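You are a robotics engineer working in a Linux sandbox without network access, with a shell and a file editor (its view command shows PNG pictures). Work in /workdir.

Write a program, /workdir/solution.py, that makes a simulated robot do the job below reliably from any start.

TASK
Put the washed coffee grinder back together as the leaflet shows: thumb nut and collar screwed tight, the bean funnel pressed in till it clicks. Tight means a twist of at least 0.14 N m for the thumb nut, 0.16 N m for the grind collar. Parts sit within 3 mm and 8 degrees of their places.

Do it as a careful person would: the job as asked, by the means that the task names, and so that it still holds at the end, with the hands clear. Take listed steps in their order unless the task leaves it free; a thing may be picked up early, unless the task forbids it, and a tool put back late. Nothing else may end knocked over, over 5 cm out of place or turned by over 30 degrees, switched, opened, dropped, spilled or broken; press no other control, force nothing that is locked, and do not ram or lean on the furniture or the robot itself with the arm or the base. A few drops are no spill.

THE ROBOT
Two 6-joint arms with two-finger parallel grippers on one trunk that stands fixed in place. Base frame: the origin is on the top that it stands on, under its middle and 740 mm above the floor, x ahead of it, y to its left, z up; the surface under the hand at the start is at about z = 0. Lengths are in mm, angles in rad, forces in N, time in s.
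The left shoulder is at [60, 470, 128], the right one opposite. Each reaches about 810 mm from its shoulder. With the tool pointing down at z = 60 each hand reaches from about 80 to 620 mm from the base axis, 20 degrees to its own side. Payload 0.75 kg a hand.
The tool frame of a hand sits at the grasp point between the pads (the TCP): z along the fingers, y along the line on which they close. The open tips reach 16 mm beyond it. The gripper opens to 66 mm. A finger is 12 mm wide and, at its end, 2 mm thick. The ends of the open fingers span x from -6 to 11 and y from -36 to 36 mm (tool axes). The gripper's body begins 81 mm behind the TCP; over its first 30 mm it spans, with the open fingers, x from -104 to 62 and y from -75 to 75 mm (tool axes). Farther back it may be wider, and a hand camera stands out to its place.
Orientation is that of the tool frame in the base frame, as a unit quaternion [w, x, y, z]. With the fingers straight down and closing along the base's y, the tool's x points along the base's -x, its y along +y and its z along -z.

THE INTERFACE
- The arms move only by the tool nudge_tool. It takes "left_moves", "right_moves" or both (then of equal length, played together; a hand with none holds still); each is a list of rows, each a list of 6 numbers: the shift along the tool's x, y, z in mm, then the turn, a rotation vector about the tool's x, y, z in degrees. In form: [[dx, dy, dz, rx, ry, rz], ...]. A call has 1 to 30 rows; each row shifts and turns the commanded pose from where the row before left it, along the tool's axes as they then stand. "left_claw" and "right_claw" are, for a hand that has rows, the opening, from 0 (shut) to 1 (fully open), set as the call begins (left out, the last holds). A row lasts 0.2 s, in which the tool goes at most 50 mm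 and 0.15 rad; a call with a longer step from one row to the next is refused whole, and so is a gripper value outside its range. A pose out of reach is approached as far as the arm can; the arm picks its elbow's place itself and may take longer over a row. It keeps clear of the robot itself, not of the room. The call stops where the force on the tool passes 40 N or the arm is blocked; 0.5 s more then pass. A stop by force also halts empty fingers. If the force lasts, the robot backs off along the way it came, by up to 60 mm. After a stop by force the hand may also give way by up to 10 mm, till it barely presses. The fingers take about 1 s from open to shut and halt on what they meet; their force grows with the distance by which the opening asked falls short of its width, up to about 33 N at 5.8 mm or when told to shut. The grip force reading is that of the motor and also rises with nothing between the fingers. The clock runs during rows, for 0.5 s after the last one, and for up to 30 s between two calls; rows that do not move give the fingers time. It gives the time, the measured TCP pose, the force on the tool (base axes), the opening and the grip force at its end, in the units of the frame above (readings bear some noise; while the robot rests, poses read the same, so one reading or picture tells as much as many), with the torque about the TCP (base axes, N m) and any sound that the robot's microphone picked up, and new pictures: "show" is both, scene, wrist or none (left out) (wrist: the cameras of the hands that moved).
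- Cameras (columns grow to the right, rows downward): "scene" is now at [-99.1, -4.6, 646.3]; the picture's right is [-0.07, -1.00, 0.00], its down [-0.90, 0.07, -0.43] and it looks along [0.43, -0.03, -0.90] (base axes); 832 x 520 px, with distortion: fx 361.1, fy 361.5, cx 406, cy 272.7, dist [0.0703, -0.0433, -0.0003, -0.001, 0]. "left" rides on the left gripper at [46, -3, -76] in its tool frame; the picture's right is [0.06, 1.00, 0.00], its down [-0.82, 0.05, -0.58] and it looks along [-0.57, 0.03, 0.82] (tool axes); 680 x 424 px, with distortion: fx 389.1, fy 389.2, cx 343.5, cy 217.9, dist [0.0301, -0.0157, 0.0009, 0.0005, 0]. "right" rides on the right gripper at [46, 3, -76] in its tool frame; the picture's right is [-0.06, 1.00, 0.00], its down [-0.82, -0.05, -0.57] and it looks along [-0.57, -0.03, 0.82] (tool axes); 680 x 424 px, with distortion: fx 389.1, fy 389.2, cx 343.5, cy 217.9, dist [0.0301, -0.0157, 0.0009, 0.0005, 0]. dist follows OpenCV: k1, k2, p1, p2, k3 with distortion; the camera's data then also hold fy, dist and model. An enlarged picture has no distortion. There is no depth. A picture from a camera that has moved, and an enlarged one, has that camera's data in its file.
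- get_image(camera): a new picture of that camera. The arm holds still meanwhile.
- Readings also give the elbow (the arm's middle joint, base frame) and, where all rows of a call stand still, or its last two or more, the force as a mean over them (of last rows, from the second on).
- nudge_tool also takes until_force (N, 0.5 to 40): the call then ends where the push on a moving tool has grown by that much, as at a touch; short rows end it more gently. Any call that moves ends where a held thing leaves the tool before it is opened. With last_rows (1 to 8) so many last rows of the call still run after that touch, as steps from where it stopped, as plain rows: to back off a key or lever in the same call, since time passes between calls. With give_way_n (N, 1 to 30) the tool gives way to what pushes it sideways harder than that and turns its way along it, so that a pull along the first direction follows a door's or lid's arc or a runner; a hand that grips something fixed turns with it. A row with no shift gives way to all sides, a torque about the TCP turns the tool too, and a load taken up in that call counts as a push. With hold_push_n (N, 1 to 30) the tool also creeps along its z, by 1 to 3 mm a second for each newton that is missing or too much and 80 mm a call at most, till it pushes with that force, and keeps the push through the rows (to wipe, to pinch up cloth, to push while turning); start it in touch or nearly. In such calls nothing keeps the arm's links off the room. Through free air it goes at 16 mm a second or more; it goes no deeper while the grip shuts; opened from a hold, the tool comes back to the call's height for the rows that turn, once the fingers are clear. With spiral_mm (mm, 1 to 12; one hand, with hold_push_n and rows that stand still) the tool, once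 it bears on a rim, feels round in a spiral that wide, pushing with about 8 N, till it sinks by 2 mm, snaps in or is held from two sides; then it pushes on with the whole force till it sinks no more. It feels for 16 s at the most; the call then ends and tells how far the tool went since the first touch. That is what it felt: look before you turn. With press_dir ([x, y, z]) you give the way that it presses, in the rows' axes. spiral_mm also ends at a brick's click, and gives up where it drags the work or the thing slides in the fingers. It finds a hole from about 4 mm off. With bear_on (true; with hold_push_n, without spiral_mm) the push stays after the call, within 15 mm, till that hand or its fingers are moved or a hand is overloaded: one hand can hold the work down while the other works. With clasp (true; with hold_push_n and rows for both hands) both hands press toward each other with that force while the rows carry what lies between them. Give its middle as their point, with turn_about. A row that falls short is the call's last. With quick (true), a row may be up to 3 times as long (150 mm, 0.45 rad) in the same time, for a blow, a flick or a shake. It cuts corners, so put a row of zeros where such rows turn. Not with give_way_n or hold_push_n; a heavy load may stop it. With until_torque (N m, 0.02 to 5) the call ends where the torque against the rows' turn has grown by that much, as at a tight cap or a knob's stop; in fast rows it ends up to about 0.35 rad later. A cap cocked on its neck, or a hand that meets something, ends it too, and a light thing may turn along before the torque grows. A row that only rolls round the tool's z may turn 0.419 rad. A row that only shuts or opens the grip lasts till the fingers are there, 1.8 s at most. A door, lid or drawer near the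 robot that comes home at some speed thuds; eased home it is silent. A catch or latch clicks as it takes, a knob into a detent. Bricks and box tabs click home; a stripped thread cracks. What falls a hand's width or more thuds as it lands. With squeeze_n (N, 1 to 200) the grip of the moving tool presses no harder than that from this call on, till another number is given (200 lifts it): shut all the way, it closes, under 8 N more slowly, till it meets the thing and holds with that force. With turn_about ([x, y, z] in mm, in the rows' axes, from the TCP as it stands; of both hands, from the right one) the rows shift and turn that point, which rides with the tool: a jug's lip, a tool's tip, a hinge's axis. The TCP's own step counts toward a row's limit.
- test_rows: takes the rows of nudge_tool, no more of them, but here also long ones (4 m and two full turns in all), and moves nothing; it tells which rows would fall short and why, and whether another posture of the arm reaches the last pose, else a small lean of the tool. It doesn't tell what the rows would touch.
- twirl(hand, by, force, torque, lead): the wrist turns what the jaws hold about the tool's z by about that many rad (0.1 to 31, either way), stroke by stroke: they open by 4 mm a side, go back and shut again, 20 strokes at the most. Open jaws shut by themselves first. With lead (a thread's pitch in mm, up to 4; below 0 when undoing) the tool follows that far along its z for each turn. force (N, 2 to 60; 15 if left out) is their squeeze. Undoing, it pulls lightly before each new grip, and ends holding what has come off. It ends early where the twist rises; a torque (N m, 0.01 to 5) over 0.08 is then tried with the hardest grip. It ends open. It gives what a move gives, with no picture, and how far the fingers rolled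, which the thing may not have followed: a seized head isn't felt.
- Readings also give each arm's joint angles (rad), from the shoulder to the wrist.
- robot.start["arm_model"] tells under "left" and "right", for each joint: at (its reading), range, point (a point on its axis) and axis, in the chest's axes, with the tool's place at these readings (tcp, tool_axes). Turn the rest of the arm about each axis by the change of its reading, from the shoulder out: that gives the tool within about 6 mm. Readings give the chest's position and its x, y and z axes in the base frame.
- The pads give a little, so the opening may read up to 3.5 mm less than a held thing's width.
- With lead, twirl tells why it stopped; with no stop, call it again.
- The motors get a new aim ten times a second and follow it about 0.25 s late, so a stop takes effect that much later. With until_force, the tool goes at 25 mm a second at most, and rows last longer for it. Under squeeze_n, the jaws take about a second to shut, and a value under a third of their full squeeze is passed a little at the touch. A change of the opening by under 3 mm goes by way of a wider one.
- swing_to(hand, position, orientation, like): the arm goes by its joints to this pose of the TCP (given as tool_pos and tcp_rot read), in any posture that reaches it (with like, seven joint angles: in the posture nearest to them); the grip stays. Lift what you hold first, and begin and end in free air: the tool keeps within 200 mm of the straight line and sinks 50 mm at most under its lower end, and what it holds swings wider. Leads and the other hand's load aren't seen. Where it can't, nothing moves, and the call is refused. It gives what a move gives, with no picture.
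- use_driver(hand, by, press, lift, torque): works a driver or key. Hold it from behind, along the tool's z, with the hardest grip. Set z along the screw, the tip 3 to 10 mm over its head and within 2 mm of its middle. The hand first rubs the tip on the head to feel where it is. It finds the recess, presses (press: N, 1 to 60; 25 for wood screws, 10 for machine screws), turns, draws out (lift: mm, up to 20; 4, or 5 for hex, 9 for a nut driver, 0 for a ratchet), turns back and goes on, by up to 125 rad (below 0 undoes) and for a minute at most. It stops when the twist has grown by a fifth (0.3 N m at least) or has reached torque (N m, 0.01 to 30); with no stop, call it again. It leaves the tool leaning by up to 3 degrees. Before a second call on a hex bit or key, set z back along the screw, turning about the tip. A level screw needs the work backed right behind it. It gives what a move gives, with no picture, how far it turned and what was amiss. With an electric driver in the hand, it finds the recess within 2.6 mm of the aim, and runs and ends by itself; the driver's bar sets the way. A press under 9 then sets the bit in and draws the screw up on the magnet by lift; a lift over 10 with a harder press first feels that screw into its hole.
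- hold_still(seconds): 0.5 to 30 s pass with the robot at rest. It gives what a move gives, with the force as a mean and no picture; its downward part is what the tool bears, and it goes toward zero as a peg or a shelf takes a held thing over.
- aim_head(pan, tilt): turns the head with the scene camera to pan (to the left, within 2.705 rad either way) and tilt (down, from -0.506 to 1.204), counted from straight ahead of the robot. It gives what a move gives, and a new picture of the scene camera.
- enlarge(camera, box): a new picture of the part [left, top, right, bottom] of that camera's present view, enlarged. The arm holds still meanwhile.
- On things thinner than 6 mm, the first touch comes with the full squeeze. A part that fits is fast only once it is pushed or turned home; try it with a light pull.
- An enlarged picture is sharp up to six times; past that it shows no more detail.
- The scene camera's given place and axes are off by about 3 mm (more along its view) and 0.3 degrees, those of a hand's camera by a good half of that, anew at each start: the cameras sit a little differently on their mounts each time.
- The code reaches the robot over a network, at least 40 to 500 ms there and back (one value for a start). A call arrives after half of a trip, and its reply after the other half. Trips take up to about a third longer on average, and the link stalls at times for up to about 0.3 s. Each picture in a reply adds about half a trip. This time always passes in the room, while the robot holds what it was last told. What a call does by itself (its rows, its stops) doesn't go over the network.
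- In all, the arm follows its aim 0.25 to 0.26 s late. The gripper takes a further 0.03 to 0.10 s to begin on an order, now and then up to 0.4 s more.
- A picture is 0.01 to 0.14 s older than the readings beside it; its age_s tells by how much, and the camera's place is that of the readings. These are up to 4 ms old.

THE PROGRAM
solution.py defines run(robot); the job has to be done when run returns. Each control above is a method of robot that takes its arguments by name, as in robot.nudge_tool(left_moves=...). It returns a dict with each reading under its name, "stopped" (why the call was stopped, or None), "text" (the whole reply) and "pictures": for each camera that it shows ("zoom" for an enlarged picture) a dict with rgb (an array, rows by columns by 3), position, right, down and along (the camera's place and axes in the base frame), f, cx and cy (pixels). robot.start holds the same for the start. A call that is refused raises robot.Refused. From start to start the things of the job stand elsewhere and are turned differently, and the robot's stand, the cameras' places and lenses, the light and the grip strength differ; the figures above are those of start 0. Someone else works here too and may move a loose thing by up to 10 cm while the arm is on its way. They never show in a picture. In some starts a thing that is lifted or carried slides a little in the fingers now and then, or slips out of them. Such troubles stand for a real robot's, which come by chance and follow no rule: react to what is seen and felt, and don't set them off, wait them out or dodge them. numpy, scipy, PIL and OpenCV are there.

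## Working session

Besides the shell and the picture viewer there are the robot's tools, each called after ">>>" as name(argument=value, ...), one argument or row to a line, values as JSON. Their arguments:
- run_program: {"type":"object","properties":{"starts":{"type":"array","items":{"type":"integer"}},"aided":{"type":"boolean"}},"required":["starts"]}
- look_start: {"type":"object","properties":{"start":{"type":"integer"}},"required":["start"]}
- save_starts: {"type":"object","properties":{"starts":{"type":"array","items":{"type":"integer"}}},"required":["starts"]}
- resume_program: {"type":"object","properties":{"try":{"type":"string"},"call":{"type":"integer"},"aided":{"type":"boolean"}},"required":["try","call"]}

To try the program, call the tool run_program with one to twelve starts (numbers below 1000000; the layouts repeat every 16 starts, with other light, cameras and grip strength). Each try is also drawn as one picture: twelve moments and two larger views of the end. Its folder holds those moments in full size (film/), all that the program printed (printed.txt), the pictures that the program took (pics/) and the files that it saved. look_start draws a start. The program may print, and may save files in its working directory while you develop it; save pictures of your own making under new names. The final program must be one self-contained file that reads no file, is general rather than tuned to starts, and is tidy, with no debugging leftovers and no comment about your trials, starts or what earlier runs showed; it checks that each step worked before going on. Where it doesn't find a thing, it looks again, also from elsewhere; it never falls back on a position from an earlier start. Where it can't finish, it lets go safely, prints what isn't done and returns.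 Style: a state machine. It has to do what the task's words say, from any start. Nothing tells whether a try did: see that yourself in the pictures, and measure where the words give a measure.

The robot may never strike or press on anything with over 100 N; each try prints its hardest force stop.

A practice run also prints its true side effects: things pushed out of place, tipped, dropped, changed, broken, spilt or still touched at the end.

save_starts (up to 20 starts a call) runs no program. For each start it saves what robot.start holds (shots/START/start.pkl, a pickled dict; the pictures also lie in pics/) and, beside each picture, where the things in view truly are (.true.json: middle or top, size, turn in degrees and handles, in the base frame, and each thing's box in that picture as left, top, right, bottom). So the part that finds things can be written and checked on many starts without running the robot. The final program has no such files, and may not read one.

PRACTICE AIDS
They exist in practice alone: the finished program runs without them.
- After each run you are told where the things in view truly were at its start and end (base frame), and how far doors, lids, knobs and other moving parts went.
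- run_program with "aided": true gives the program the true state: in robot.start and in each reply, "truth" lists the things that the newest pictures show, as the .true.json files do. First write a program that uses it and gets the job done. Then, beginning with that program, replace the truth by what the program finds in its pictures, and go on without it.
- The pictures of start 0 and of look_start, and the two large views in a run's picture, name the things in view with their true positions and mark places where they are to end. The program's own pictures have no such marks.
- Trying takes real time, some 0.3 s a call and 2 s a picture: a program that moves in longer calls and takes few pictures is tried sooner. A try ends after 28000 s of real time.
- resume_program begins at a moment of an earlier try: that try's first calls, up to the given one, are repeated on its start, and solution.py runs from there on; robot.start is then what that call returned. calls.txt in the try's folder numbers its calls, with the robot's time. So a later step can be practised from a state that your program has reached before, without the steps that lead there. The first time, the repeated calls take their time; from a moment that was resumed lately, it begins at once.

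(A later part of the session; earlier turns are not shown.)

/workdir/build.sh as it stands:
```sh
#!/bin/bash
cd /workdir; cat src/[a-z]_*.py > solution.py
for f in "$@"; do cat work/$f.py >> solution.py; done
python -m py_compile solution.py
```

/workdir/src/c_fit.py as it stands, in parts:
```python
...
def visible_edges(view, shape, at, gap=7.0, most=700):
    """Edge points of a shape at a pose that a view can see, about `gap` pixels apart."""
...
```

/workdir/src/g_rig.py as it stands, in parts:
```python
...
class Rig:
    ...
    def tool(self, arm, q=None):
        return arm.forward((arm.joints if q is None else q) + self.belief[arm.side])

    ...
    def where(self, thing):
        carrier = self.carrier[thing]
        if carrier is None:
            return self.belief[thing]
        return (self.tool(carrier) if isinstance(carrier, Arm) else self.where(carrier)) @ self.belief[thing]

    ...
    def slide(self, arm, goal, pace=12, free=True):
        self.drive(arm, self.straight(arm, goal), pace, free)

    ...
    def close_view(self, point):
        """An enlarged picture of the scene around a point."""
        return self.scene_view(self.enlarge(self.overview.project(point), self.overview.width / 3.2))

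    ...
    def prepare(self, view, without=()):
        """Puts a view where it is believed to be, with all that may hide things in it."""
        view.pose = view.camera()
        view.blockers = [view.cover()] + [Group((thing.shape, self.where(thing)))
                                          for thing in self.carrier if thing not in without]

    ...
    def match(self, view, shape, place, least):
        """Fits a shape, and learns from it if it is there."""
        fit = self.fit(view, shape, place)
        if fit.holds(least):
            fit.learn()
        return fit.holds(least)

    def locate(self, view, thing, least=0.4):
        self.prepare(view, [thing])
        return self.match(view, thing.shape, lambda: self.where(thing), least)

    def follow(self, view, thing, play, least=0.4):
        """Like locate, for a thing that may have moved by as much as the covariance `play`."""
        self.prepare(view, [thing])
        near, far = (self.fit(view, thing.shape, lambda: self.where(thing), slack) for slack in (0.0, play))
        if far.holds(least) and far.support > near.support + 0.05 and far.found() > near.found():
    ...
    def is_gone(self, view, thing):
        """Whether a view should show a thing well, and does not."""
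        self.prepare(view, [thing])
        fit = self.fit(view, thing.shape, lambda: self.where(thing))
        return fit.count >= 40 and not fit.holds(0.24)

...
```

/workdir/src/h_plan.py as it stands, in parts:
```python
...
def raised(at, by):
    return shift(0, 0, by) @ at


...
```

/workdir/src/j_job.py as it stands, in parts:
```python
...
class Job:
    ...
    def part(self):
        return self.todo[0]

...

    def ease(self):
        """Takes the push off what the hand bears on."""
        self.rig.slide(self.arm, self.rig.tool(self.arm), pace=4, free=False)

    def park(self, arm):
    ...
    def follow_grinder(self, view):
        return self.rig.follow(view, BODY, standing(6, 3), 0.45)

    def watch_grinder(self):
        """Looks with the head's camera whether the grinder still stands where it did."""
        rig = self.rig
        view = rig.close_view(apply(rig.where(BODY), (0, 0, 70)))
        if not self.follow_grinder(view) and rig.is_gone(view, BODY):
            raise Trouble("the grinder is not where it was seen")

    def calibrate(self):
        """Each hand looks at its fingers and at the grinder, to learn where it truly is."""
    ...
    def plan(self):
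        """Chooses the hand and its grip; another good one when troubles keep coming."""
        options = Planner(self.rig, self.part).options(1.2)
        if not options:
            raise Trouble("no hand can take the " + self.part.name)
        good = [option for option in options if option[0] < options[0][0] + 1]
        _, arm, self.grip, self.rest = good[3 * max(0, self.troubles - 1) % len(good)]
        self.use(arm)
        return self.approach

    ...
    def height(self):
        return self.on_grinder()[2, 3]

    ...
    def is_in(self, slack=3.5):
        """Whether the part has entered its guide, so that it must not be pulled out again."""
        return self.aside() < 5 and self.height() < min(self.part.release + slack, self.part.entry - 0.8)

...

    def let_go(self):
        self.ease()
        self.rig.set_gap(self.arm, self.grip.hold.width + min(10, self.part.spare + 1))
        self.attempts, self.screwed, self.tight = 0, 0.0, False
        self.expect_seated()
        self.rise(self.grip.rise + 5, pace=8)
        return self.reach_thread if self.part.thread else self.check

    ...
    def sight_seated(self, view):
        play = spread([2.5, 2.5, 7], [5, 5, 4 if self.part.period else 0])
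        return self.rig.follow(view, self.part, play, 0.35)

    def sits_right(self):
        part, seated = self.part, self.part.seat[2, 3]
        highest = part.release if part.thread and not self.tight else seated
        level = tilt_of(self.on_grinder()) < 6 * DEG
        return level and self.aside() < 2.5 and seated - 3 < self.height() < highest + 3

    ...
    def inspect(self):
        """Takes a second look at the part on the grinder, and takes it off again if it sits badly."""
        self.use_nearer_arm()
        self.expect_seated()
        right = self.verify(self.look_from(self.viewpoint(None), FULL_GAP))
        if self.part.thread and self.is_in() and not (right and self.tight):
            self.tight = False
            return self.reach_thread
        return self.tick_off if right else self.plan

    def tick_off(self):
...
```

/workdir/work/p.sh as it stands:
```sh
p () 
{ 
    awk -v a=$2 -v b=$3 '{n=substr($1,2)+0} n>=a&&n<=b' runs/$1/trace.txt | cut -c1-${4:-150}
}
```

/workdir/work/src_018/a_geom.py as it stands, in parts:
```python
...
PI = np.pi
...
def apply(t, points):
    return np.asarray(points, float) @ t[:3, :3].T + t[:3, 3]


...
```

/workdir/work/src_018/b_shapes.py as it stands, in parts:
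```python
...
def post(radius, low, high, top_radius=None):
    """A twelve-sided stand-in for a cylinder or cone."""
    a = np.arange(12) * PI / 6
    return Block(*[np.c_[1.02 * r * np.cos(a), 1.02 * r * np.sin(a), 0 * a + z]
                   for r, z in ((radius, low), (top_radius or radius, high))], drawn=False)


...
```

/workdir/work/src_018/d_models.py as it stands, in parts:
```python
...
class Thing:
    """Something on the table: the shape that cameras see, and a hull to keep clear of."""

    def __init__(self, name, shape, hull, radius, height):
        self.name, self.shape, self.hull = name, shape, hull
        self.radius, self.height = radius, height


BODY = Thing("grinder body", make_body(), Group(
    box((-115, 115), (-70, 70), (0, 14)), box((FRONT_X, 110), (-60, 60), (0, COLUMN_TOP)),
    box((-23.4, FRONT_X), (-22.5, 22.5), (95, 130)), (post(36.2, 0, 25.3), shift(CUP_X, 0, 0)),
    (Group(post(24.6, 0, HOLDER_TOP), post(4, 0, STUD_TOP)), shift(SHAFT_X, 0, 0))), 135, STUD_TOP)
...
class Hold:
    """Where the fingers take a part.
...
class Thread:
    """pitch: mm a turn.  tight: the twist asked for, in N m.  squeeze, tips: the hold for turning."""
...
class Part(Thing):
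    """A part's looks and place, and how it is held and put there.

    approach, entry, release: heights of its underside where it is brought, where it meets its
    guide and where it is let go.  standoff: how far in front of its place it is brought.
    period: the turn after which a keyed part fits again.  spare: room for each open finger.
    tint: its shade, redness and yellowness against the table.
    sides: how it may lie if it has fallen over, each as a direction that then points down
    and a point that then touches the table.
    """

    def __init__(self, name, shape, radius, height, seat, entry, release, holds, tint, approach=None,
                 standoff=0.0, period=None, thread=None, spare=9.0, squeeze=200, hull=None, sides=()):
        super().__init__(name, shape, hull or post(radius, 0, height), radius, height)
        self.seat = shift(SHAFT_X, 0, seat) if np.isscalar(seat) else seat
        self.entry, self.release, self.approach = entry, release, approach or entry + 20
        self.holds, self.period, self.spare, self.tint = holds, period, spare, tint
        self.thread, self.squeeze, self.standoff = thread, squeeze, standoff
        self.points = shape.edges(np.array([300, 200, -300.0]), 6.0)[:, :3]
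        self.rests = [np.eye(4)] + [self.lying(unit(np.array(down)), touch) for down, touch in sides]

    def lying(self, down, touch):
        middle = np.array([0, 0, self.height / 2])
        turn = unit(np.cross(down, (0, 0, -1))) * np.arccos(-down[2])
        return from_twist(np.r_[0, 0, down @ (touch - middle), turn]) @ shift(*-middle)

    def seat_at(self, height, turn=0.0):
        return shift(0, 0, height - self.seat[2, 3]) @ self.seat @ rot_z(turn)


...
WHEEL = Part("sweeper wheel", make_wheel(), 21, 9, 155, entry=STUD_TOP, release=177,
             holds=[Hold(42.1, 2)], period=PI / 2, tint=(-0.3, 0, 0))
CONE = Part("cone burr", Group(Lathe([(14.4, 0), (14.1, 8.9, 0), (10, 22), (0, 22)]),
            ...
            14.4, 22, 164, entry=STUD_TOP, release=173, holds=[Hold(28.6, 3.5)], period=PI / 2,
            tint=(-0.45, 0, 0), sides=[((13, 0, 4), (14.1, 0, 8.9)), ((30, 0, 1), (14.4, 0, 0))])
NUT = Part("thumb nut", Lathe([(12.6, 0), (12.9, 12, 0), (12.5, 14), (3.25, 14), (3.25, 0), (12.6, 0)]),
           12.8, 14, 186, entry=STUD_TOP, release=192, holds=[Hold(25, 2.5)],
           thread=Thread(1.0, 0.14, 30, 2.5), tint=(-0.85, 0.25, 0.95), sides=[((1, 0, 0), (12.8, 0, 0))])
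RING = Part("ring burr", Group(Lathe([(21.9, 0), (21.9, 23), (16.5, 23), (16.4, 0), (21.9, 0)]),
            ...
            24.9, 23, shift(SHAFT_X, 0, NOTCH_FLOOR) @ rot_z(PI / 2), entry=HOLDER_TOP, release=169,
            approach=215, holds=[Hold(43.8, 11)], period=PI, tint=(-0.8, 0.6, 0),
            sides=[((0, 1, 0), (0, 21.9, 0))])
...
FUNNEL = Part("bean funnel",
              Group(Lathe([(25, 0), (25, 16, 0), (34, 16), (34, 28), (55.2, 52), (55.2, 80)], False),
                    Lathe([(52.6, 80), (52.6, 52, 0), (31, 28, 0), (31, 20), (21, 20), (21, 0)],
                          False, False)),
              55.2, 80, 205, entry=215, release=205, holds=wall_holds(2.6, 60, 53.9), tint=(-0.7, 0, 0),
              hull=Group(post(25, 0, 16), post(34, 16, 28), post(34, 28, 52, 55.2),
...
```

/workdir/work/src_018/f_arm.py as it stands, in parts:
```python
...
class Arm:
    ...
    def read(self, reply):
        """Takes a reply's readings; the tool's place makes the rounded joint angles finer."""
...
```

```bash
cd /workdir && cat > work/ed.py <<'EOF'
def sub(path, a, b, n=1):
    s=open(path).read()
    assert s.count(a)>=1,(path,a)
    if n==1: assert s.count(a)==1,(path,a,s.count(a))
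    open(path,'w').write(s.replace(a,b))
J='/workdir/src/j_job.py';G='/workdir/src/g_rig.py';H='/workdir/src/h_plan.py';D='/workdir/src/d_models.py';I='/workdir/src/i_find.py';C='/workdir/src/c_fit.py';F='/workdir/src/f_arm.py';B='/workdir/src/b_shapes.py';A='/workdir/src/a_geom.py';E='/workdir/src/e_belief.py'
EOF
PYTHONPATH=work python - <<'EOF'
from ed import *
sub(J,'''        view = rig.close_view(apply(rig.where(BODY), (0, 0, 70)))
        if not self.follow_grinder(view) and rig.is_gone(view, BODY):
''','''        view = rig.close_view(apply(rig.where(BODY), (0, 0, 70)))
        rig.prepare(view, [BODY])
        in_sight = len(visible_edges(view, BODY.shape, rig.where(BODY))) > 220
        if in_sight and not self.follow_grinder(view) and rig.is_gone(view, BODY):
''')
sub(J,'''    def ease(self):
        """Takes the push off what the hand bears on."""
        self.rig.slide(self.arm, self.rig.tool(self.arm), pace=4, free=False)
''','''    def ease(self, keep=0):
        """Takes the push off what the hand bears on, but for so many mm."""
        self.rig.slide(self.arm, raised(self.rig.tool(self.arm), -keep), pace=4, free=False)
''')
sub(J,'''    def let_go(self):
        self.ease()
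''','''    def let_go(self):
        # The least pull would draw the funnel out of its catch.
        self.ease(keep=5 if self.part is FUNNEL else 0)
''')
sub(D,'Hold(43.8, 11)','Hold(43.8, 13)')
sub(D,'''    """Something on the table: the shape that cameras see, and a hull to keep clear of."""

    def __init__(self, name, shape, hull, radius, height):
        self.name, self.shape, self.hull = name, shape, hull
        self.radius, self.height = radius, height
''','''    """Something on the table: the shape that cameras see, and a hull to keep clear of.

    clarity: the share of its edges that a picture has to show.
    """

    def __init__(self, name, shape, hull, radius, height, clarity=0.4):
        self.name, self.shape, self.hull = name, shape, hull
        self.radius, self.height, self.clarity = radius, height, clarity
''')
sub(D,'''standoff=0.0, period=None, thread=None, spare=9.0, squeeze=200, hull=None, sides=()):
        super().__init__(name, shape, hull or post(radius, 0, height), radius, height)
''','''standoff=0.0, period=None, thread=None, spare=9.0, squeeze=200, hull=None, sides=(),
                 clarity=0.4, leeway=3.0):
        super().__init__(name, shape, hull or post(radius, 0, height), radius, height, clarity)
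''')
sub(D,'''        self.thread, self.squeeze, self.standoff = thread, squeeze, standoff
''','''        self.thread, self.squeeze, self.standoff, self.leeway = thread, squeeze, standoff, leeway
''')
sub(D,'''    tint: its shade, redness and yellowness against the table.
''','''    tint: its shade, redness and yellowness against the table.
    leeway: how far above or below its seat it may seem to be when it is in place.
''')
sub(D,'''holds=[Hold(42.1, 2)], period=PI / 2, tint=(-0.3, 0, 0))''','''holds=[Hold(42.1, 2)], period=PI / 2, tint=(-0.3, 0, 0), leeway=6)''')
sub(D,'''            tint=(-0.45, 0, 0), sides=[((13, 0, 4), (14.1, 0, 8.9)), ((30, 0, 1), (14.4, 0, 0))])''','''            tint=(-0.45, 0, 0), clarity=0.3, leeway=6,
            sides=[((13, 0, 4), (14.1, 0, 8.9)), ((30, 0, 1), (14.4, 0, 0))])''')
sub(D,'''thread=Thread(1.0, 0.14, 30, 2.5), tint=(-0.85, 0.25, 0.95), sides=[((1, 0, 0), (12.8, 0, 0))])''','''thread=Thread(1.0, 0.14, 30, 2.5), tint=(-0.85, 0.25, 0.95), leeway=5,
           sides=[((1, 0, 0), (12.8, 0, 0))])''')
sub(J,'seated - 3 < self.height() < highest + 3','seated - part.leeway < self.height() < highest + part.leeway')
sub(G,'''    def locate(self, view, thing, least=0.4):
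        self.prepare(view, [thing])
        return self.match(view, thing.shape, lambda: self.where(thing), least)

    def follow(self, view, thing, play, least=0.4):
        """Like locate, for a thing that may have moved by as much as the covariance `play`."""
        self.prepare(view, [thing])
''','''    def locate(self, view, thing, least=None):
        self.prepare(view, [thing])
        return self.match(view, thing.shape, lambda: self.where(thing), least or thing.clarity)

    def follow(self, view, thing, play, least=None):
        """Like locate, for a thing that may have moved by as much as the covariance `play`."""
        self.prepare(view, [thing])
        least = least or thing.clarity
''')
sub(J,'return self.rig.follow(view, self.part, play, 0.35)','return self.rig.follow(view, self.part, play, self.part.clarity - 0.05)')
sub(J,'good[3 * max(0, self.troubles - 1) % len(good)]','good[3 * self.troubles % len(good)]')
sub(J,'"""Chooses the hand and its grip; another good one when troubles keep coming."""','"""Chooses the hand and its grip; another good one after each trouble."""')
EOF
./build.sh dev && echo ok; grep -n "def other" -A2 src/g_rig.py; grep -n "other(" src/*.py
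```

```text
ok
81:    def other(self, arm):
82-        return self.arms[arm is self.arms[0]]
83-
src/g_rig.py:81:    def other(self, arm):
src/j_job.py:90:        self.park(self.rig.other(arm))
```

```bash
cd /workdir && PYTHONPATH=work python - <<'EOF'
from ed import *
sub(J,'''        if self.part.thread and self.is_in() and not (right and self.tight):
            self.tight = False
            return self.reach_thread
        return self.tick_off if right else self.plan
''','''        if right and (self.tight or not self.part.thread):
            return self.tick_off
        self.tight = False
        return self.reach_thread if self.part.thread and (right or self.is_in()) else self.plan
''')
EOF
./build.sh dev && cp -r src work/src_019
```

```text
(no output)
```

>>> run_program(
  starts=[60,61,62,63,64,65,66,67,68,69,70,71],
  aided=true,
)

```text
start 60: the program ran to its end; ended at 512 s after 228 calls; force stops 0; side effects: grinder nut is still touched; picture: runs/019_start60/film.png
truly, at the start (base frame, mm): dosing cup middle [107.0, -126.0, 31.0], turned -102.0 degrees; grounds chute middle [360.0, 102.0, 22.0], turned -14.0 degrees; sweeper wheel middle [142.0, 58.0, 5.0], turned 159.0 degrees; cone burr middle [348.0, 335.0, 11.0], turned -151.0 degrees; ring burr middle [434.0, 131.0, 12.0], turned -144.0 degrees; silicone seal middle [153.0, 303.0, 5.0], turned 48.0 degrees; finger guard middle [266.0, -363.0, 28.0], turned 51.0 degrees; funnel lid middle [461.0, -258.0, 16.0], turned 133.0 degrees; thumb nut middle [282.0, 184.0, 7.0], turned 72.0 degrees; grind collar middle [424.0, 304.0, 27.0], turned 82.0 degrees; bean funnel middle [235.0, -213.0, 40.0], turned 108.0 degrees; grinder body middle [325.0, -60.0,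 99.0], turned -90.0 degrees; leaflet middle [599.0, 240.0, 133.0], turned -90.0 degrees
truly, at the end (base frame, mm): dosing cup middle [263.0, -60.0, 47.0], turned -27.0 degrees; grounds chute middle [282.0, -61.0, 121.0], turned -90.0 degrees; sweeper wheel middle [360.0, -60.0, 160.0], turned 90.0 degrees; cone burr middle [360.0, -60.0, 175.0], turned 179.0 degrees; ring burr middle [434.0, 131.0, 12.0], turned -144.0 degrees; silicone seal middle [153.0, 303.0, 5.0], turned 48.0 degrees; finger guard middle [266.0, -363.0, 28.0], turned 51.0 degrees; funnel lid middle [461.0, -258.0, 16.0], turned 133.0 degrees; thumb nut middle [273.0, -241.0, 38.0], turned -21.0 degrees; grind collar middle [424.0, 304.0, 27.0], turned 82.0 degrees; bean funnel middle [229.0, -204.0, 41.0], turned 94.0 degrees; grinder body middle [325.0, -60.0, 99.0], turned -90.0 degrees
The dosing cup is in place.
The grounds chute is in place.
The sweeper wheel is in place.
The cone burr is in place.
Trouble: the fingers did not close on the thumb nut
Trouble: there is no clear way
Trouble: there is no clear way
Trouble: there is no clear way
Trouble: there is no clear way
Trouble: there is no clear way
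Trouble: there is no clear way
Trouble: there is no clear way
Trouble: there is no clear way
Trouble: there is no clear way
Not done: thumb nut, ring burr, grind collar, silicone seal, bean funnel, finger guard, funnel lid
time 511.4 calls 228

start 61: the program ran to its end; ended at 1406 s after 649 calls; force stops 0; side effects: none; picture: runs/019_start61/film.png
truly, at the start (base frame, mm): dosing cup middle [277.0, -315.0, 31.0], turned -137.0 degrees; sweeper wheel middle [138.0, -47.0, 5.0], turned 153.0 degrees; cone burr middle [491.0, 80.0, 11.0], turned 92.0 degrees; ring burr middle [377.0, 69.0, 12.0], turned 137.0 degrees; silicone seal middle [305.0, 167.0, 5.0], turned -24.0 degrees; finger guard middle [320.0, -219.0, 28.0], turned -4.0 degrees; funnel lid middle [448.0, -526.0, 16.0], turned -152.0 degrees; thumb nut middle [503.0, 276.0, 7.0], turned -140.0 degrees; grind collar middle [262.0, 305.0, 27.0], turned 150.0 degrees; bean funnel middle [474.0, -293.0, 40.0], turned -20.0 degrees; grinder body middle [375.0, -60.0, 99.0], turned -90.0 degrees; leaflet middle [637.0, 300.0, 133.0], turned -90.0 degrees
truly, at the end (base frame, mm): dosing cup middle [313.0, -59.0, 47.0], turned -167.0 degrees; grounds chute middle [332.0, -61.0, 121.0], turned -90.0 degrees; ring burr middle [410.0, -59.0, 180.0], turned -90.0 degrees; silicone seal middle [410.0, -61.0, 200.0], turned -35.0 degrees; finger guard middle [409.0, -59.0, 252.0], turned -124.0 degrees; funnel lid middle [410.0, -60.0, 293.0], turned 148.0 degrees; thumb nut middle [410.0, -60.0, 193.0], turned 175.0 degrees; grind collar middle [410.0, -60.0, 188.0], turned 90.0 degrees; bean funnel middle [410.0, -60.0, 245.0], turned 20.0 degrees
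The dosing cup is in place.
The grounds chute is in place.
The sweeper wheel is in place.
The cone burr is in place.
The thumb nut withstands 0.38 N m.
The thumb nut is in place.
The ring burr is in place.
The grind collar withstands 0.45 N m.
The grind collar is in place.
The silicone seal is in place.
The bean funnel is in place.
The finger guard is in place.
The funnel lid is in place.
The grinder is put together.
time 1405.3 calls 649

start 62: the program ran to its end; ended at 1023 s after 581 calls; force stops 0; side effects: none; picture: runs/019_start62/film.png
truly, at the start (base frame, mm): dosing cup middle [170.0, -68.0, 31.0], turned 50.0 degrees; grounds chute middle [401.0, 447.0, 22.0], turned 90.0 degrees; sweeper wheel middle [442.0, 168.0, 5.0], turned -159.0 degrees; cone burr middle [207.0, 270.0, 11.0], turned -57.0 degrees; ring burr middle [291.0, 252.0, 12.0], turned 34.0 degrees; silicone seal middle [176.0, 346.0, 5.0], turned -139.0 degrees; finger guard middle [255.0, -227.0, 28.0], turned 151.0 degrees; funnel lid middle [483.0, -315.0, 16.0], turned 36.0 degrees; thumb nut middle [285.0, 184.0, 7.0], turned -116.0 degrees; grind collar middle [443.0, 260.0, 27.0], turned -169.0 degrees; bean funnel middle [535.0, -135.0, 40.0], turned 124.0 degrees; grinder body middle [375.0, 40.0, 99.0], turned -90.0 degrees
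truly, at the end (base frame, mm): dosing cup middle [312.0, 40.0, 47.0], turned 111.0 degrees; grounds chute middle [332.0, 39.0, 121.0], turned -90.0 degrees; ring burr middle [410.0, 40.0, 180.0], turned 89.0 degrees; silicone seal middle [409.0, 40.0, 200.0], turned 115.0 degrees; finger guard middle [411.0, 40.0, 252.0], turned -164.0 degrees; funnel lid middle [409.0, 40.0, 293.0], turned 110.0 degrees; thumb nut middle [410.0, 40.0, 193.0], turned -83.0 degrees; grind collar middle [410.0, 40.0, 188.0], turned -158.0 degrees; bean funnel middle [410.0, 40.0, 245.0], turned 126.0 degrees
The dosing cup is in place.
The grounds chute is in place.
The sweeper wheel is in place.
The cone burr is in place.
The thumb nut withstands 0.36 N m.
The thumb nut is in place.
The ring burr is in place.
The grind collar withstands 0.35 N m.
The grind collar is in place.
The silicone seal is in place.
The bean funnel is in place.
The finger guard is in place.
The funnel lid is in place.
The grinder is put together.
time 1023.2 calls 581

start 63: the program ran to its end; ended at 1082 s after 569 calls; force stops 0; side effects: none; picture: runs/019_start63/film.png
truly, at the start (base frame, mm): dosing cup middle [153.0, -165.0, 31.0], turned -44.0 degrees; grounds chute middle [94.0, 197.0, 22.0], turned -108.0 degrees; sweeper wheel middle [278.0, 327.0, 5.0], turned 105.0 degrees; cone burr middle [258.0, 250.0, 11.0], turned 39.0 degrees; ring burr middle [313.0, 122.0, 12.0], turned -108.0 degrees; silicone seal middle [214.0, 118.0, 5.0], turned -73.0 degrees; finger guard middle [250.0, -319.0, 28.0], turned 170.0 degrees; funnel lid middle [431.0, -395.0, 16.0], turned 49.0 degrees; thumb nut middle [87.0, -62.0, 7.0], turned 105.0 degrees; grind collar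 middle [464.0, -57.0, 27.0], turned -84.0 degrees; bean funnel middle [440.0, -203.0, 40.0], turned 152.0 degrees; grinder body middle [275.0, -10.0, 99.0], turned -90.0 degrees; leaflet middle [522.0, 357.0, 133.0], turned -88.0 degrees
truly, at the end (base frame, mm): dosing cup middle [213.0, -11.0, 47.0], turned -104.0 degrees; grounds chute middle [232.0, -10.0, 121.0], turned -90.0 degrees; ring burr middle [311.0, -10.0, 180.0], turned -90.0 degrees; silicone seal middle [310.0, -10.0, 200.0], turned -75.0 degrees; finger guard middle [310.0, -11.0, 252.0], turned -39.0 degrees; funnel lid middle [310.0, -10.0, 293.0], turned 123.0 degrees; thumb nut middle [310.0, -10.0, 193.0], turned 40.0 degrees; grind collar middle [310.0, -10.0, 188.0], turned -100.0 degrees; bean funnel middle [310.0, -10.0, 245.0], turned 139.0 degrees; leaflet middle [522.0, 357.0, 133.0], turned -88.0 degrees
The dosing cup is in place.
The grounds chute is in place.
The sweeper wheel is in place.
The cone burr is in place.
The thumb nut withstands 0.30 N m.
Trouble: the fingers were stopped
The thumb nut is in place.
The ring burr is in place.
The grind collar withstands 0.39 N m.
The grind collar is in place.
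Trouble: the silicone seal does not sit right
Trouble: no hand can take the silicone seal
Trouble: no hand can take the silicone seal
The silicone seal is in place.
The bean funnel is in place.
The finger guard is in place.
The funnel lid is in place.
The grinder is put together.
time 1081.8 calls 569

start 64: the program ran to its end; ended at 1008 s after 558 calls; force stops 0; side effects: none; picture: runs/019_start64/film.png
truly, at the start (base frame, mm): dosing cup middle [71.0, 110.0, 31.0], turned 31.0 degrees; grounds chute middle [210.0, 274.0, 22.0], turned 54.0 degrees; sweeper wheel middle [120.0, -42.0, 5.0], turned -66.0 degrees; cone burr middle [430.0, 129.0, 11.0], turned -90.0 degrees; ring burr middle [529.0, -30.0, 12.0], turned -173.0 degrees; silicone seal middle [293.0, 287.0, 5.0], turned 9.0 degrees; finger guard middle [167.0, -240.0, 28.0], turned 32.0 degrees; funnel lid middle [366.0, -463.0, 16.0], turned -5.0 degrees; thumb nut middle [106.0, 323.0, 7.0], turned 71.0 degrees; grind collar middle [424.0, 274.0, 27.0], turned 142.0 degrees; bean funnel middle [398.0, -214.0, 40.0], turned 129.0 degrees; grinder body middle [325.0, -10.0, 99.0], turned -90.0 degrees; leaflet middle [588.0, 275.0, 133.0], turned -92.0 degrees
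truly, at the end (base frame, mm): dosing cup middle [261.0, -11.0, 47.0], turned 107.0 degrees; grounds chute middle [282.0, -11.0, 121.0], turned -90.0 degrees; ring burr middle [360.0, -10.0, 180.0], turned 88.0 degrees; silicone seal middle [360.0, -10.0, 200.0], turned -54.0 degrees; finger guard middle [359.0, -9.0, 252.0], turned 156.0 degrees; funnel lid middle [360.0, -10.0, 293.0], turned 176.0 degrees; thumb nut middle [360.0, -10.0, 193.0], turned -38.0 degrees; grind collar middle [360.0, -10.0, 188.0], turned 139.0 degrees; bean funnel middle [360.0, -10.0, 245.0], turned 131.0 degrees
The dosing cup is in place.
The grounds chute is in place.
The sweeper wheel is in place.
Trouble: the arm was stopped
The cone burr is in place.
The thumb nut withstands 0.38 N m.
The thumb nut is in place.
The ring burr is in place.
The grind collar withstands 0.38 N m.
The grind collar is in place.
The silicone seal is in place.
The bean funnel is in place.
The finger guard is in place.
The funnel lid is in place.
The grinder is put together.
time 1008.4 calls 558

start 65: the program ran to its end; ended at 1012 s after 543 calls; force stops 0; side effects: none; picture: runs/019_start65/film.png
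truly, at the start (base frame, mm): dosing cup middle [197.0, -231.0, 31.0], turned -138.0 degrees; grounds chute middle [526.0, 22.0, 22.0], turned -54.0 degrees; sweeper wheel middle [252.0, 242.0, 5.0], turned 5.0 degrees; cone burr middle [197.0, -142.0, 11.0], turned 29.0 degrees; ring burr middle [242.0, 426.0, 12.0], turned 109.0 degrees; silicone seal middle [256.0, 344.0, 5.0], turned -96.0 degrees; finger guard middle [508.0, -133.0, 28.0], turned 86.0 degrees; funnel lid middle [490.0, -345.0, 16.0], turned 101.0 degrees; thumb nut middle [338.0, 321.0, 7.0], turned 106.0 degrees; grind collar middle [412.0, 170.0, 27.0], turned -9.0 degrees; bean funnel middle [343.0, -158.0, 40.0], turned 115.0 degrees; grinder body middle [325.0, 40.0, 99.0], turned -90.0 degrees; leaflet middle [588.0, 320.0, 133.0], turned -89.0 degrees
truly, at the end (base frame, mm): dosing cup middle [263.0, 40.0, 47.0], turned 174.0 degrees; grounds chute middle [282.0, 40.0, 121.0], turned -90.0 degrees; ring burr middle [361.0, 40.0, 180.0], turned 89.0 degrees; silicone seal middle [360.0, 39.0, 200.0], turned -130.0 degrees; finger guard middle [360.0, 41.0, 252.0], turned 148.0 degrees; funnel lid middle [360.0, 40.0, 293.0], turned -94.0 degrees; thumb nut middle [360.0, 40.0, 193.0], turned 61.0 degrees; grind collar middle [360.0, 40.0, 188.0], turned -138.0 degrees; bean funnel middle [360.0, 40.0, 245.0], turned 142.0 degrees; leaflet middle [588.0, 320.0, 133.0], turned -89.0 degrees
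The dosing cup is in place.
The grounds chute is in place.
The sweeper wheel is in place.
Trouble: a part slipped out of the fingers
The cone burr is in place.
The thumb nut withstands 0.41 N m.
The thumb nut is in place.
The ring burr is in place.
The grind collar withstands 0.33 N m.
The grind collar is in place.
The silicone seal is in place.
The bean funnel is in place.
The finger guard is in place.
The funnel lid is in place.
The grinder is put together.
time 1012.1 calls 543

start 66: the program ran to its end; ended at 1079 s after 491 calls; force stops 0; side effects: none; picture: runs/019_start66/film.png
truly, at the start (base frame, mm): dosing cup middle [124.0, -65.0, 31.0], turned -116.0 degrees; grounds chute middle [207.0, 467.0, 22.0], turned -85.0 degrees; sweeper wheel middle [51.0, 272.0, 5.0], turned 123.0 degrees; cone burr middle [425.0, 255.0, 11.0], turned -65.0 degrees; ring burr middle [316.0, 248.0, 12.0], turned -150.0 degrees; silicone seal middle [411.0, 386.0, 5.0], turned 34.0 degrees; finger guard middle [241.0, -254.0, 28.0], turned 114.0 degrees; funnel lid middle [471.0, -316.0, 16.0], turned 82.0 degrees; thumb nut middle [148.0, 205.0, 7.0], turned -111.0 degrees; grind collar middle [151.0, 79.0, 27.0], turned 165.0 degrees; bean funnel middle [378.0, -82.0, 40.0], turned 160.0 degrees; grinder body middle [325.0, 90.0, 99.0], turned -90.0 degrees; leaflet middle [573.0, 402.0, 133.0], turned -86.0 degrees
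truly, at the end (base frame, mm): dosing cup middle [262.0, 90.0, 47.0], turned -41.0 degrees; grounds chute middle [282.0, 90.0, 121.0], turned -90.0 degrees; silicone seal middle [361.0, 90.0, 200.0], turned -13.0 degrees; finger guard middle [359.0, 90.0, 252.0], turned 175.0 degrees; funnel lid middle [359.0, 90.0, 293.0], turned 172.0 degrees; thumb nut middle [360.0, 90.0, 193.0], turned -92.0 degrees; grind collar middle [360.0, 90.0, 188.0], turned 150.0 degrees; bean funnel middle [360.0, 90.0, 245.0], turned -169.0 degrees; leaflet middle [573.0, 402.0, 133.0], turned -86.0 degrees
The dosing cup is in place.
The grounds chute is in place.
The sweeper wheel is in place.
The cone burr is in place.
The thumb nut withstands 0.29 N m.
The thumb nut is in place.
The ring burr is in place.
The grind collar withstands 0.36 N m.
The grind collar is in place.
The silicone seal is in place.
The bean funnel is in place.
The finger guard is in place.
The funnel lid is in place.
The grinder is put together.
time 1078.9 calls 491

start 67: the program ran to its end; ended at 1130 s after 521 calls; force stops 0; side effects: none; picture: runs/019_start67/film.png
truly, at the start (base frame, mm): dosing cup middle [339.0, -276.0, 31.0], turned 90.0 degrees; grounds chute middle [297.0, 204.0, 22.0], turned 171.0 degrees; sweeper wheel middle [64.0, 300.0, 5.0], turned -24.0 degrees; cone burr middle [115.0, 201.0, 11.0], turned -6.0 degrees; ring burr middle [403.0, 85.0, 12.0], turned -4.0 degrees; silicone seal middle [218.0, 411.0, 5.0], turned 65.0 degrees; finger guard middle [203.0, -315.0, 28.0], turned -168.0 degrees; funnel lid middle [196.0, -144.0, 16.0], turned -124.0 degrees; thumb nut middle [248.0, 330.0, 7.0], turned -108.0 degrees; grind collar middle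 [323.0, 301.0, 27.0], turned 125.0 degrees; bean funnel middle [424.0, -127.0, 40.0], turned -120.0 degrees; grinder body middle [225.0, 40.0, 99.0], turned -90.0 degrees; leaflet middle [499.0, 340.0, 133.0], turned -90.0 degrees
truly, at the end (base frame, mm): dosing cup middle [163.0, 39.0, 47.0], turned 75.0 degrees; grounds chute middle [182.0, 41.0, 121.0], turned -90.0 degrees; ring burr middle [261.0, 40.0, 180.0], turned -90.0 degrees; silicone seal middle [260.0, 41.0, 200.0], turned 49.0 degrees; finger guard middle [260.0, 39.0, 252.0], turned -17.0 degrees; funnel lid middle [260.0, 40.0, 293.0], turned -124.0 degrees; thumb nut middle [260.0, 40.0, 193.0], turned -167.0 degrees; grind collar middle [260.0, 40.0, 188.0], turned 95.0 degrees; bean funnel middle [260.0, 40.0, 245.0], turned -104.0 degrees; leaflet middle [499.0, 340.0, 133.0], turned -90.0 degrees
The dosing cup is in place.
The grounds chute is in place.
The sweeper wheel is in place.
The cone burr is in place.
The thumb nut withstands 0.29 N m.
The thumb nut is in place.
The ring burr is in place.
The grind collar withstands 0.35 N m.
The grind collar is in place.
The silicone seal is in place.
The bean funnel is in place.
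The finger guard is in place.
The funnel lid is in place.
The grinder is put together.
time 1129.5 calls 521

start 68: the program ran to its end; ended at 1168 s after 697 calls; force stops 0; side effects: none; picture: runs/019_start68/film.png
truly, at the start (base frame, mm): dosing cup middle [454.0, -151.0, 31.0], turned 12.0 degrees; grounds chute middle [459.0, 175.0, 22.0], turned 152.0 degrees; sweeper wheel middle [495.0, 292.0, 5.0], turned -60.0 degrees; cone burr middle [175.0, 322.0, 11.0], turned -142.0 degrees; ring burr middle [213.0, 128.0, 12.0], turned 21.0 degrees; silicone seal middle [275.0, 384.0, 5.0], turned -28.0 degrees; finger guard middle [247.0, -295.0, 28.0], turned -84.0 degrees; funnel lid middle [365.0, -338.0, 16.0], turned -2.0 degrees; thumb nut middle [144.0, 219.0, 7.0], turned 26.0 degrees; grind collar middle [347.0, 279.0, 27.0], turned 99.0 degrees; bean funnel middle [327.0, -127.0, 40.0], turned -26.0 degrees; grinder body middle [375.0, 40.0, 99.0], turned -90.0 degrees
truly, at the end (base frame, mm): dosing cup middle [313.0, 40.0, 47.0], turned 27.0 degrees; grounds chute middle [332.0, 40.0, 121.0], turned -90.0 degrees; ring burr middle [410.0, 40.0, 180.0], turned 89.0 degrees; silicone seal middle [410.0, 40.0, 200.0], turned -98.0 degrees; finger guard middle [411.0, 39.0, 252.0], turned -8.0 degrees; funnel lid middle [409.0, 40.0, 293.0], turned 73.0 degrees; thumb nut middle [410.0, 40.0, 193.0], turned 24.0 degrees; grind collar middle [410.0, 40.0, 188.0], turned -29.0 degrees; bean funnel middle [410.0, 40.0, 245.0], turned -12.0 degrees
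The dosing cup is in place.
The grounds chute is in place.
The sweeper wheel is in place.
The cone burr is in place.
The thumb nut withstands 0.34 N m.
The thumb nut is in place.
The ring burr is in place.
The grind collar withstands 0.36 N m.
The grind collar is in place.
The silicone seal is in place.
The bean funnel is in place.
Trouble: the finger guard cannot be put in as it is held
Trouble: the finger guard cannot be put in as it is held
The finger guard is in place.
The funnel lid is in place.
The grinder is put together.
time 1167.8 calls 697

start 69: the program ran to its end; ended at 931 s after 520 calls; force stops 0; side effects: none; picture: runs/019_start69/film.png
truly, at the start (base frame, mm): dosing cup middle [237.0, -198.0, 31.0], turned 173.0 degrees; grounds chute middle [62.0, 93.0, 22.0], turned -110.0 degrees; sweeper wheel middle [386.0, 349.0, 5.0], turned 84.0 degrees; cone burr middle [231.0, 163.0, 11.0], turned -90.0 degrees; ring burr middle [273.0, 360.0, 12.0], turned -95.0 degrees; silicone seal middle [264.0, 436.0, 5.0], turned -64.0 degrees; finger guard middle [167.0, -294.0, 28.0], turned -40.0 degrees; funnel lid middle [413.0, -288.0, 16.0], turned 124.0 degrees; thumb nut middle [136.0, 358.0, 7.0], turned 17.0 degrees; grind collar middle [289.0, 241.0, 27.0], turned 92.0 degrees; bean funnel middle [358.0, -116.0, 40.0], turned -89.0 degrees; grinder body middle [275.0, 40.0, 99.0], turned -90.0 degrees; leaflet middle [533.0, 333.0, 133.0], turned -89.0 degrees
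truly, at the end (base frame, mm): dosing cup middle [213.0, 40.0, 47.0], turned 128.0 degrees; grounds chute middle [232.0, 39.0, 121.0], turned -90.0 degrees; ring burr middle [310.0, 40.0, 180.0], turned -90.0 degrees; silicone seal middle [310.0, 39.0, 200.0], turned -109.0 degrees; finger guard middle [311.0, 41.0, 252.0], turned -10.0 degrees; funnel lid middle [309.0, 39.0, 293.0], turned 20.0 degrees; thumb nut middle [310.0, 40.0, 193.0], turned -108.0 degrees; grind collar middle [310.0, 40.0, 188.0], turned 62.0 degrees; bean funnel middle [310.0, 40.0, 245.0], turned -46.0 degrees; leaflet middle [533.0, 333.0, 133.0], turned -89.0 degrees
The dosing cup is in place.
The grounds chute is in place.
The sweeper wheel is in place.
The cone burr is in place.
The thumb nut withstands 0.33 N m.
The thumb nut is in place.
The ring burr is in place.
The grind collar withstands 0.35 N m.
The grind collar is in place.
The silicone seal is in place.
Trouble: the bean funnel does not lie right in the hand
The bean funnel is in place.
The finger guard is in place.
The funnel lid is in place.
The grinder is put together.
time 930.7 calls 520

start 70: the program ran to its end; ended at 1067 s after 574 calls; force stops 0; side effects: none; picture: runs/019_start70/film.png
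truly, at the start (base frame, mm): dosing cup middle [209.0, -197.0, 31.0], turned -97.0 degrees; grounds chute middle [321.0, 89.0, 22.0], turned -80.0 degrees; sweeper wheel middle [213.0, -13.0, 5.0], turned 51.0 degrees; cone burr middle [474.0, 263.0, 11.0], turned -35.0 degrees; ring burr middle [454.0, 333.0, 12.0], turned 103.0 degrees; silicone seal middle [328.0, 206.0, 5.0], turned 16.0 degrees; finger guard middle [570.0, -214.0, 28.0], turned -172.0 degrees; funnel lid middle [447.0, -482.0, 16.0], turned 9.0 degrees; thumb nut middle [175.0, 252.0, 7.0], turned 102.0 degrees; grind collar middle [425.0, 74.0, 27.0], turned -33.0 degrees; bean funnel middle [338.0, -289.0, 40.0], turned -75.0 degrees; grinder body middle [375.0, -60.0, 99.0], turned -90.0 degrees
truly, at the end (base frame, mm): dosing cup middle [311.0, -61.0, 47.0], turned -142.0 degrees; grounds chute middle [332.0, -61.0, 121.0], turned -90.0 degrees; ring burr middle [409.0, -60.0, 180.0], turned 90.0 degrees; silicone seal middle [411.0, -60.0, 200.0], turned -21.0 degrees; finger guard middle [411.0, -60.0, 252.0], turned -158.0 degrees; funnel lid middle [409.0, -60.0, 293.0], turned -81.0 degrees; thumb nut middle [410.0, -60.0, 193.0], turned 55.0 degrees; grind collar middle [410.0, -60.0, 188.0], turned 146.0 degrees; bean funnel middle [410.0, -60.0, 245.0], turned -62.0 degrees
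The dosing cup is in place.
The grounds chute is in place.
The sweeper wheel is in place.
The cone burr is in place.
The thumb nut withstands 0.28 N m.
The thumb nut is in place.
The ring burr is in place.
The grind collar withstands 0.37 N m.
The grind collar is in place.
The silicone seal is in place.
The bean funnel is in place.
The finger guard is in place.
The funnel lid is in place.
The grinder is put together.
time 1067.3 calls 574

start 71: the program ran to its end; ended at 1148 s after 561 calls; force stops 0; side effects: none; picture: runs/019_start71/film.png
truly, at the start (base frame, mm): dosing cup middle [345.0, -242.0, 31.0], turned 33.0 degrees; grounds chute middle [473.0, 176.0, 22.0], turned 104.0 degrees; sweeper wheel middle [494.0, 303.0, 5.0], turned 122.0 degrees; cone burr middle [365.0, 178.0, 11.0], turned -77.0 degrees; ring burr middle [347.0, 86.0, 12.0], turned 33.0 degrees; silicone seal middle [269.0, 332.0, 5.0], turned 71.0 degrees; finger guard middle [200.0, -274.0, 28.0], turned -1.0 degrees; funnel lid middle [330.0, -505.0, 16.0], turned -86.0 degrees; thumb nut middle [395.0, 237.0, 7.0], turned -178.0 degrees; grind collar middle [134.0, 64.0, 27.0], turned 64.0 degrees; bean funnel middle [485.0, -269.0, 40.0], turned -2.0 degrees; grinder body middle [375.0, -60.0, 99.0], turned -90.0 degrees
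truly, at the end (base frame, mm): dosing cup middle [313.0, -60.0, 47.0], turned 18.0 degrees; grounds chute middle [332.0, -61.0, 121.0], turned -90.0 degrees; ring burr middle [410.0, -60.0, 180.0], turned 90.0 degrees; silicone seal middle [411.0, -60.0, 200.0], turned 5.0 degrees; finger guard middle [408.0, -60.0, 252.0], turned 119.0 degrees; funnel lid middle [411.0, -60.0, 293.0], turned 94.0 degrees; thumb nut middle [410.0, -60.0, 193.0], turned 93.0 degrees; grind collar middle [410.0, -60.0, 188.0], turned 19.0 degrees; bean funnel middle [410.0, -60.0, 245.0], turned 27.0 degrees
The dosing cup is in place.
The grounds chute is in place.
Trouble: the sweeper wheel is not where it was seen
The sweeper wheel is in place.
The cone burr is in place.
The thumb nut withstands 0.30 N m.
The thumb nut is in place.
The ring burr is in place.
The grind collar withstands 0.38 N m.
The grind collar is in place.
The silicone seal is in place.
The bean funnel is in place.
The finger guard is in place.
The funnel lid is in place.
The grinder is put together.
time 1147.4 calls 561
```

```bash
cd /workdir && source work/p.sh; n=$(grep -n "===== thumb nut" runs/019_start60/trace.txt | head -1 | cut -d: -f1); tail -n +$n runs/019_start60/trace.txt | cut -c1-170 | head -120
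```

```text
#164 372s ===== thumb nut left at [288.3 182.4  -0. ] tilt 0 lean 32 skew [0. 0. 0.] rest None
#164 372s -- approach
#165 374s    gap 43.0 -> 42.6 0.1
#167 380s    fit thumb nut  0.78 n58 s0 [ 0.9 -1.5  1.3 -0.3 -0.2  0.1]
#167 380s    fit thumb nut wide 0.78 n58 s0 [ 0.9 -1.6  1.1 -0.2 -0.1  0. ]
#167 380s    fit ring burr  0.38 n21 s0 [-0.1 -0.6  0.6  0.  -0.1  0.1]
#167 380s    fit grind collar  0.00 n0 s0 [-0.  0.  0. -0.  0. -0.]
#167 380s    fit silicone seal  0.00 n0 s0 [ 0.  0. -0.  0.  0. -0.]
#167 380s -- hover
#169 384s    fit thumb nut  0.77 n86 s0 [-0.7 -0.2 -0.6  0.  -0.  -0.1]
#169 384s    fit thumb nut wide 0.76 n86 s0 [-0.7 -0.2 -0.7  0.  -0.1 -0.1]
#169 384s -- take
#172 388s    gap 0 -> 22.3 33.1
#174 391s    fit thumb nut  0.92 n69 s1 [-0.3 -0.1  0.3 -0.1 -0.8 -0. ]
#174 391s    fit thumb nut wide 0.93 n67 s0 [-0.3 -0.1  0.2 -0.2 -0.9  0. ]
#174 391s -- carry
#175 391s    fit grinder body  0.83 n636 s0 [ 0.1 -0.1 -0.1 -0.  -0.   0. ]
#175 391s    fit grinder body wide 0.83 n636 s0 [ 0.2 -0.1 -0.1 -0.  -0.   0. ]
#176 398s -- align
#177 399s    fit thumb nut  0.81 n69 s0 [ 0.1 -0.   0.   0.  -0.  -0. ]
#177 399s    fit thumb nut wide 0.92 n71 s0 [ 1.1  0.   0.5  0.  -0.4 -0. ]
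#177 399s    fit grinder body  0.75 n207 s1 [ 1.8  0.4  0.3 -0.  -0.  -0.1]
#177 399s    fit cone burr  0.50 n54 s0 [ 0.1 -0.   0.1  0.1  0.   0. ]
#177 399s    fit sweeper wheel  0.57 n22 s0 [ 0.1  0.1 -0.2  0.1 -0.1  0. ]
#178 399s    fit grinder body  0.83 n366 s0 [ 0. -0.  0. -0.  0. -0.]
#178 399s    fit cone burr  0.80 n36 s0 [ 0.  0.  0.  0. -0.  0.]
#178 399s    fit sweeper wheel  0.72 n22 s0 [-0.   0.1 -0.1  0.  -0.   0. ]
#178 399s    fit thumb nut  0.98 n2 s0 [-0.  0. -0.  0.  0.  0.]
#178 399s    sighted [ -4.    0.2 218. ] doubt 0.83
#178 399s    TRUTH thumb nut [-4.1  0. ] [218.0, 232.0] yaw -174.0 tilt 0 | body [325.0, -60.0, 99.0] -90.0 0
#181 404s    fit thumb nut  0.91 n70 s0 [-0.  0. -0. -0.  0.  0.]
#181 404s    fit thumb nut wide 0.91 n67 s0 [-0.   0.  -0.  -0.1  0.   0. ]
#181 404s    fit grinder body  0.75 n223 s0 [-0.1  0.2 -0.2  0.1  0.  -0.1]
#181 404s    fit cone burr  0.50 n66 s0 [-0.  0. -0.  0. -0.  0.]
#181 404s    fit sweeper wheel  0.51 n34 s0 [ 0.1  0.1 -0.1  0.1 -0.1 -0. ]
#181 404s    sighted [ -0.5  -0.9 207.5] doubt 0.58
#181 404s    TRUTH thumb nut [-0.1 -1. ] [207.0, 221.0] yaw -174.0 tilt 1 | body [325.0, -60.0, 99.0] -90.0 0
#182 406s    aligned [ -0.1  -0.1 201.9]
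#182 406s -- insert
#183 408s    push 2 [  0.   -0.2 194.7] F [8.1, -14.5, 4.3] M [0.21, 0.19, -0.02] gap 22.3
#184 409s    push 2 [ -0.4   0.3 192.3] F [8.6, -14.7, 5.5] M [0.36, 0.27, 0.0] gap 22.3
#184 409s -- let_go
#185 410s    push 2 [ -0.3   0.3 193.1] F [3.6, -6.8, -2.5] M [-0.22, -0.08, -0.01] gap 22.3
#186 412s    gap 35 -> 35.4 0.1
#187 415s -- reach_thread
#189 421s    gap 43.0 -> 42.6 0.1
#192 429s    fit grinder body  0.81 n196 s0 [ 0.6 -0.   0.1 -0.  -0.   0. ]
#192 429s    fit thumb nut  0.82 n80 s0 [-0.2  0.1  0.6 -0.2 -0.1  0. ]
#192 429s    fit thumb nut wide 0.84 n80 s0 [-0.1  0.2  0.9 -0.2 -0.2  0. ]
#194 433s    seated thumb nut [-0.1  0.1  6.5] tilt 0.2
#194 433s    TRUTH thumb nut [-0.1  0. ] [192.0, 206.0] yaw -174.0 tilt 0 | body [325.0, -60.0, 99.0] -90.0 0
#194 433s -- regrip
#196 435s    gap 0 -> 22.3 33.2
#197 437s -- screw
#198 441s    roll 2.64 True tilt 0.5 screwed 0.00 twist 0.03 gap 22.3
#198 441s -- wind_back
#199 442s    gap 37 -> 37.4 0.0
#200 446s    !! {'heard': 'thud'}
#200 446s    roll -2.85 True tilt 0.4 screwed 0.87 twist -0.04 gap 37.4
#200 446s -- regrip
#204 452s    gap 0 -> 5.2 32.9
#204 452s TROUBLE regrip the fingers did not close on the thumb nut
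#204 452s    TRUTH thumb nut [ -86.1 -181. ] [0.0, 14.0] yaw -19.0 tilt 0 | body [325.0, -60.0, 99.0] -90.0 0
#204 452s -- recover
#205 453s    gap 33 -> 33.1 0.1
#206 456s -- choose
#206 456s -- survey
#214 464s    fit grinder body  0.85 n474 s0 [ 0.  0.  0. -0.  0.  0.]
#214 464s    fit grinder body wide 0.86 n474 s0 [ 0.1  0.  -0.  -0.   0.   0. ]
#214 464s    fit thumb nut  0.15 n47 s0 [-0.  -0.  -0.1 -0.  -0.   0. ]
#214 464s    fit ring burr  0.66 n75 s0 [-0. -0. -0. -0.  0.  0.]
#214 464s    fit grind collar  0.83 n121 s0 [-0. -0.  0.  0. -0.  0.]
#214 464s    fit silicone seal  0.98 n92 s0 [-0. -0.  0.  0. -0.  0.]
#214 464s    fit bean funnel  0.23 n474 s0 [-0.  0. -0.  0. -0. -0.]
#214 464s    fit finger guard  0.73 n157 s0 [ 0. -0.  0. -0. -0. -0.]
#214 464s    fit funnel lid  0.74 n115 s0 [ 0.  -0.  -0.1  0.   0.   0. ]
#214 464s    fit thumb nut  0.42 n42 s4 [ -1.    0.5 -14.5   0.   -1.1   0. ]
#214 464s    fit bean funnel  0.69 n480 s0 [-0.  0.  0.  0.  0. -0.]
#214 464s    missing ['thumb nut'] True
#214 464s -- calibrate
#214 464s -- seek
#215 480s    gap 66.0 -> 66.1 0.0
#217 485s    fit grinder body  0.73 n149 s0 [ 0.1  0.6  2.8  0.1  0.  -0.3]
#217 485s -- seek
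#219 491s    fit grinder body  0.73 n222 s1 [-2.6 -0.1 -2.7  0.   0.4 -0. ]
#219 491s    fit thumb nut  0.74 n45 s0 [ 0.  0. -0.  0. -0. -0.]
#219 491s -- seek
#219 491s -- choose
#219 491s ===== thumb nut right at [ 277.4 -242.7   -0. ] tilt 0 lean 54 skew [0. 0. 0.] rest [150. -80.]
#219 491s -- approach
#220 497s    gap 43.0 -> 42.9 0.0
#222 501s    fit thumb nut  0.91 n48 s0 [ 1.1  0.5  0.6  0.1 -0.2 -0.1]
#222 501s    fit thumb nut wide 0.91 n48 s0 [ 1.1  0.9  0.1  0.  -0.  -0. ]
#222 501s    fit bean funnel  0.70 n413 s2 [ 0.   0.5 -0.3 -0.2 -0.2  0. ]
#222 501s    fit finger guard  0.00 n0 s0 [ 0.  0. -0.  0. -0.  0.]
#222 501s    fit funnel lid  0.84 n53 s0 [ 0.1 -0.4 -0.  -0.   0.  -0.1]
#222 501s -- hover
#224 506s    fit thumb nut  0.82 n96 s0 [ 0.9  0.1  1.1  0.1 -0.1 -0. ]
#224 506s    fit thumb nut wide 0.83 n97 s0 [ 0.9  0.1  1.1  0.1 -0.1  0. ]
#224 506s -- take
#226 509s    gap 0 -> 22.3 33.1
#228 511s    fit thumb nut  0.94 n68 s0 [ 0.1  0.1  0.2 -0.1 -0.1  0. ]
#228 511s    fit thumb nut wide 0.94 n68 s0 [ 0.1  0.   0.2 -0.1 -0.1 -0. ]
#228 511s -- set_down
#228 511s TROUBLE set_down there is no clear way
#228 511s    TRUTH thumb nut [ -87.1 -181. ] [31.0, 45.0] yaw -21.0 tilt 0 | body [325.0, -60.0, 99.0] -90.0 0
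#228 511s -- recover
#228 511s -- put_back
#228 511s -- set_down
#228 511s TROUBLE set_down there is no clear way
#228 511s    TRUTH thumb nut [ -87.1 -181. ] [31.0, 45.0] yaw -21.0 tilt 0 | body [325.0, -60.0, 99.0] -90.0 0
#228 511s -- recover
#228 511s -- put_back
#228 511s -- set_down
#228 511s TROUBLE set_down there is no clear way
#228 511s    TRUTH thumb nut [ -87.1 -181. ] [31.0, 45.0] yaw -21.0 tilt 0 | body [325.0, -60.0, 99.0] -90.0 0
#228 511s -- recover
#228 511s -- put_back
#228 511s -- set_down
#228 511s TROUBLE set_down there is no clear way
```

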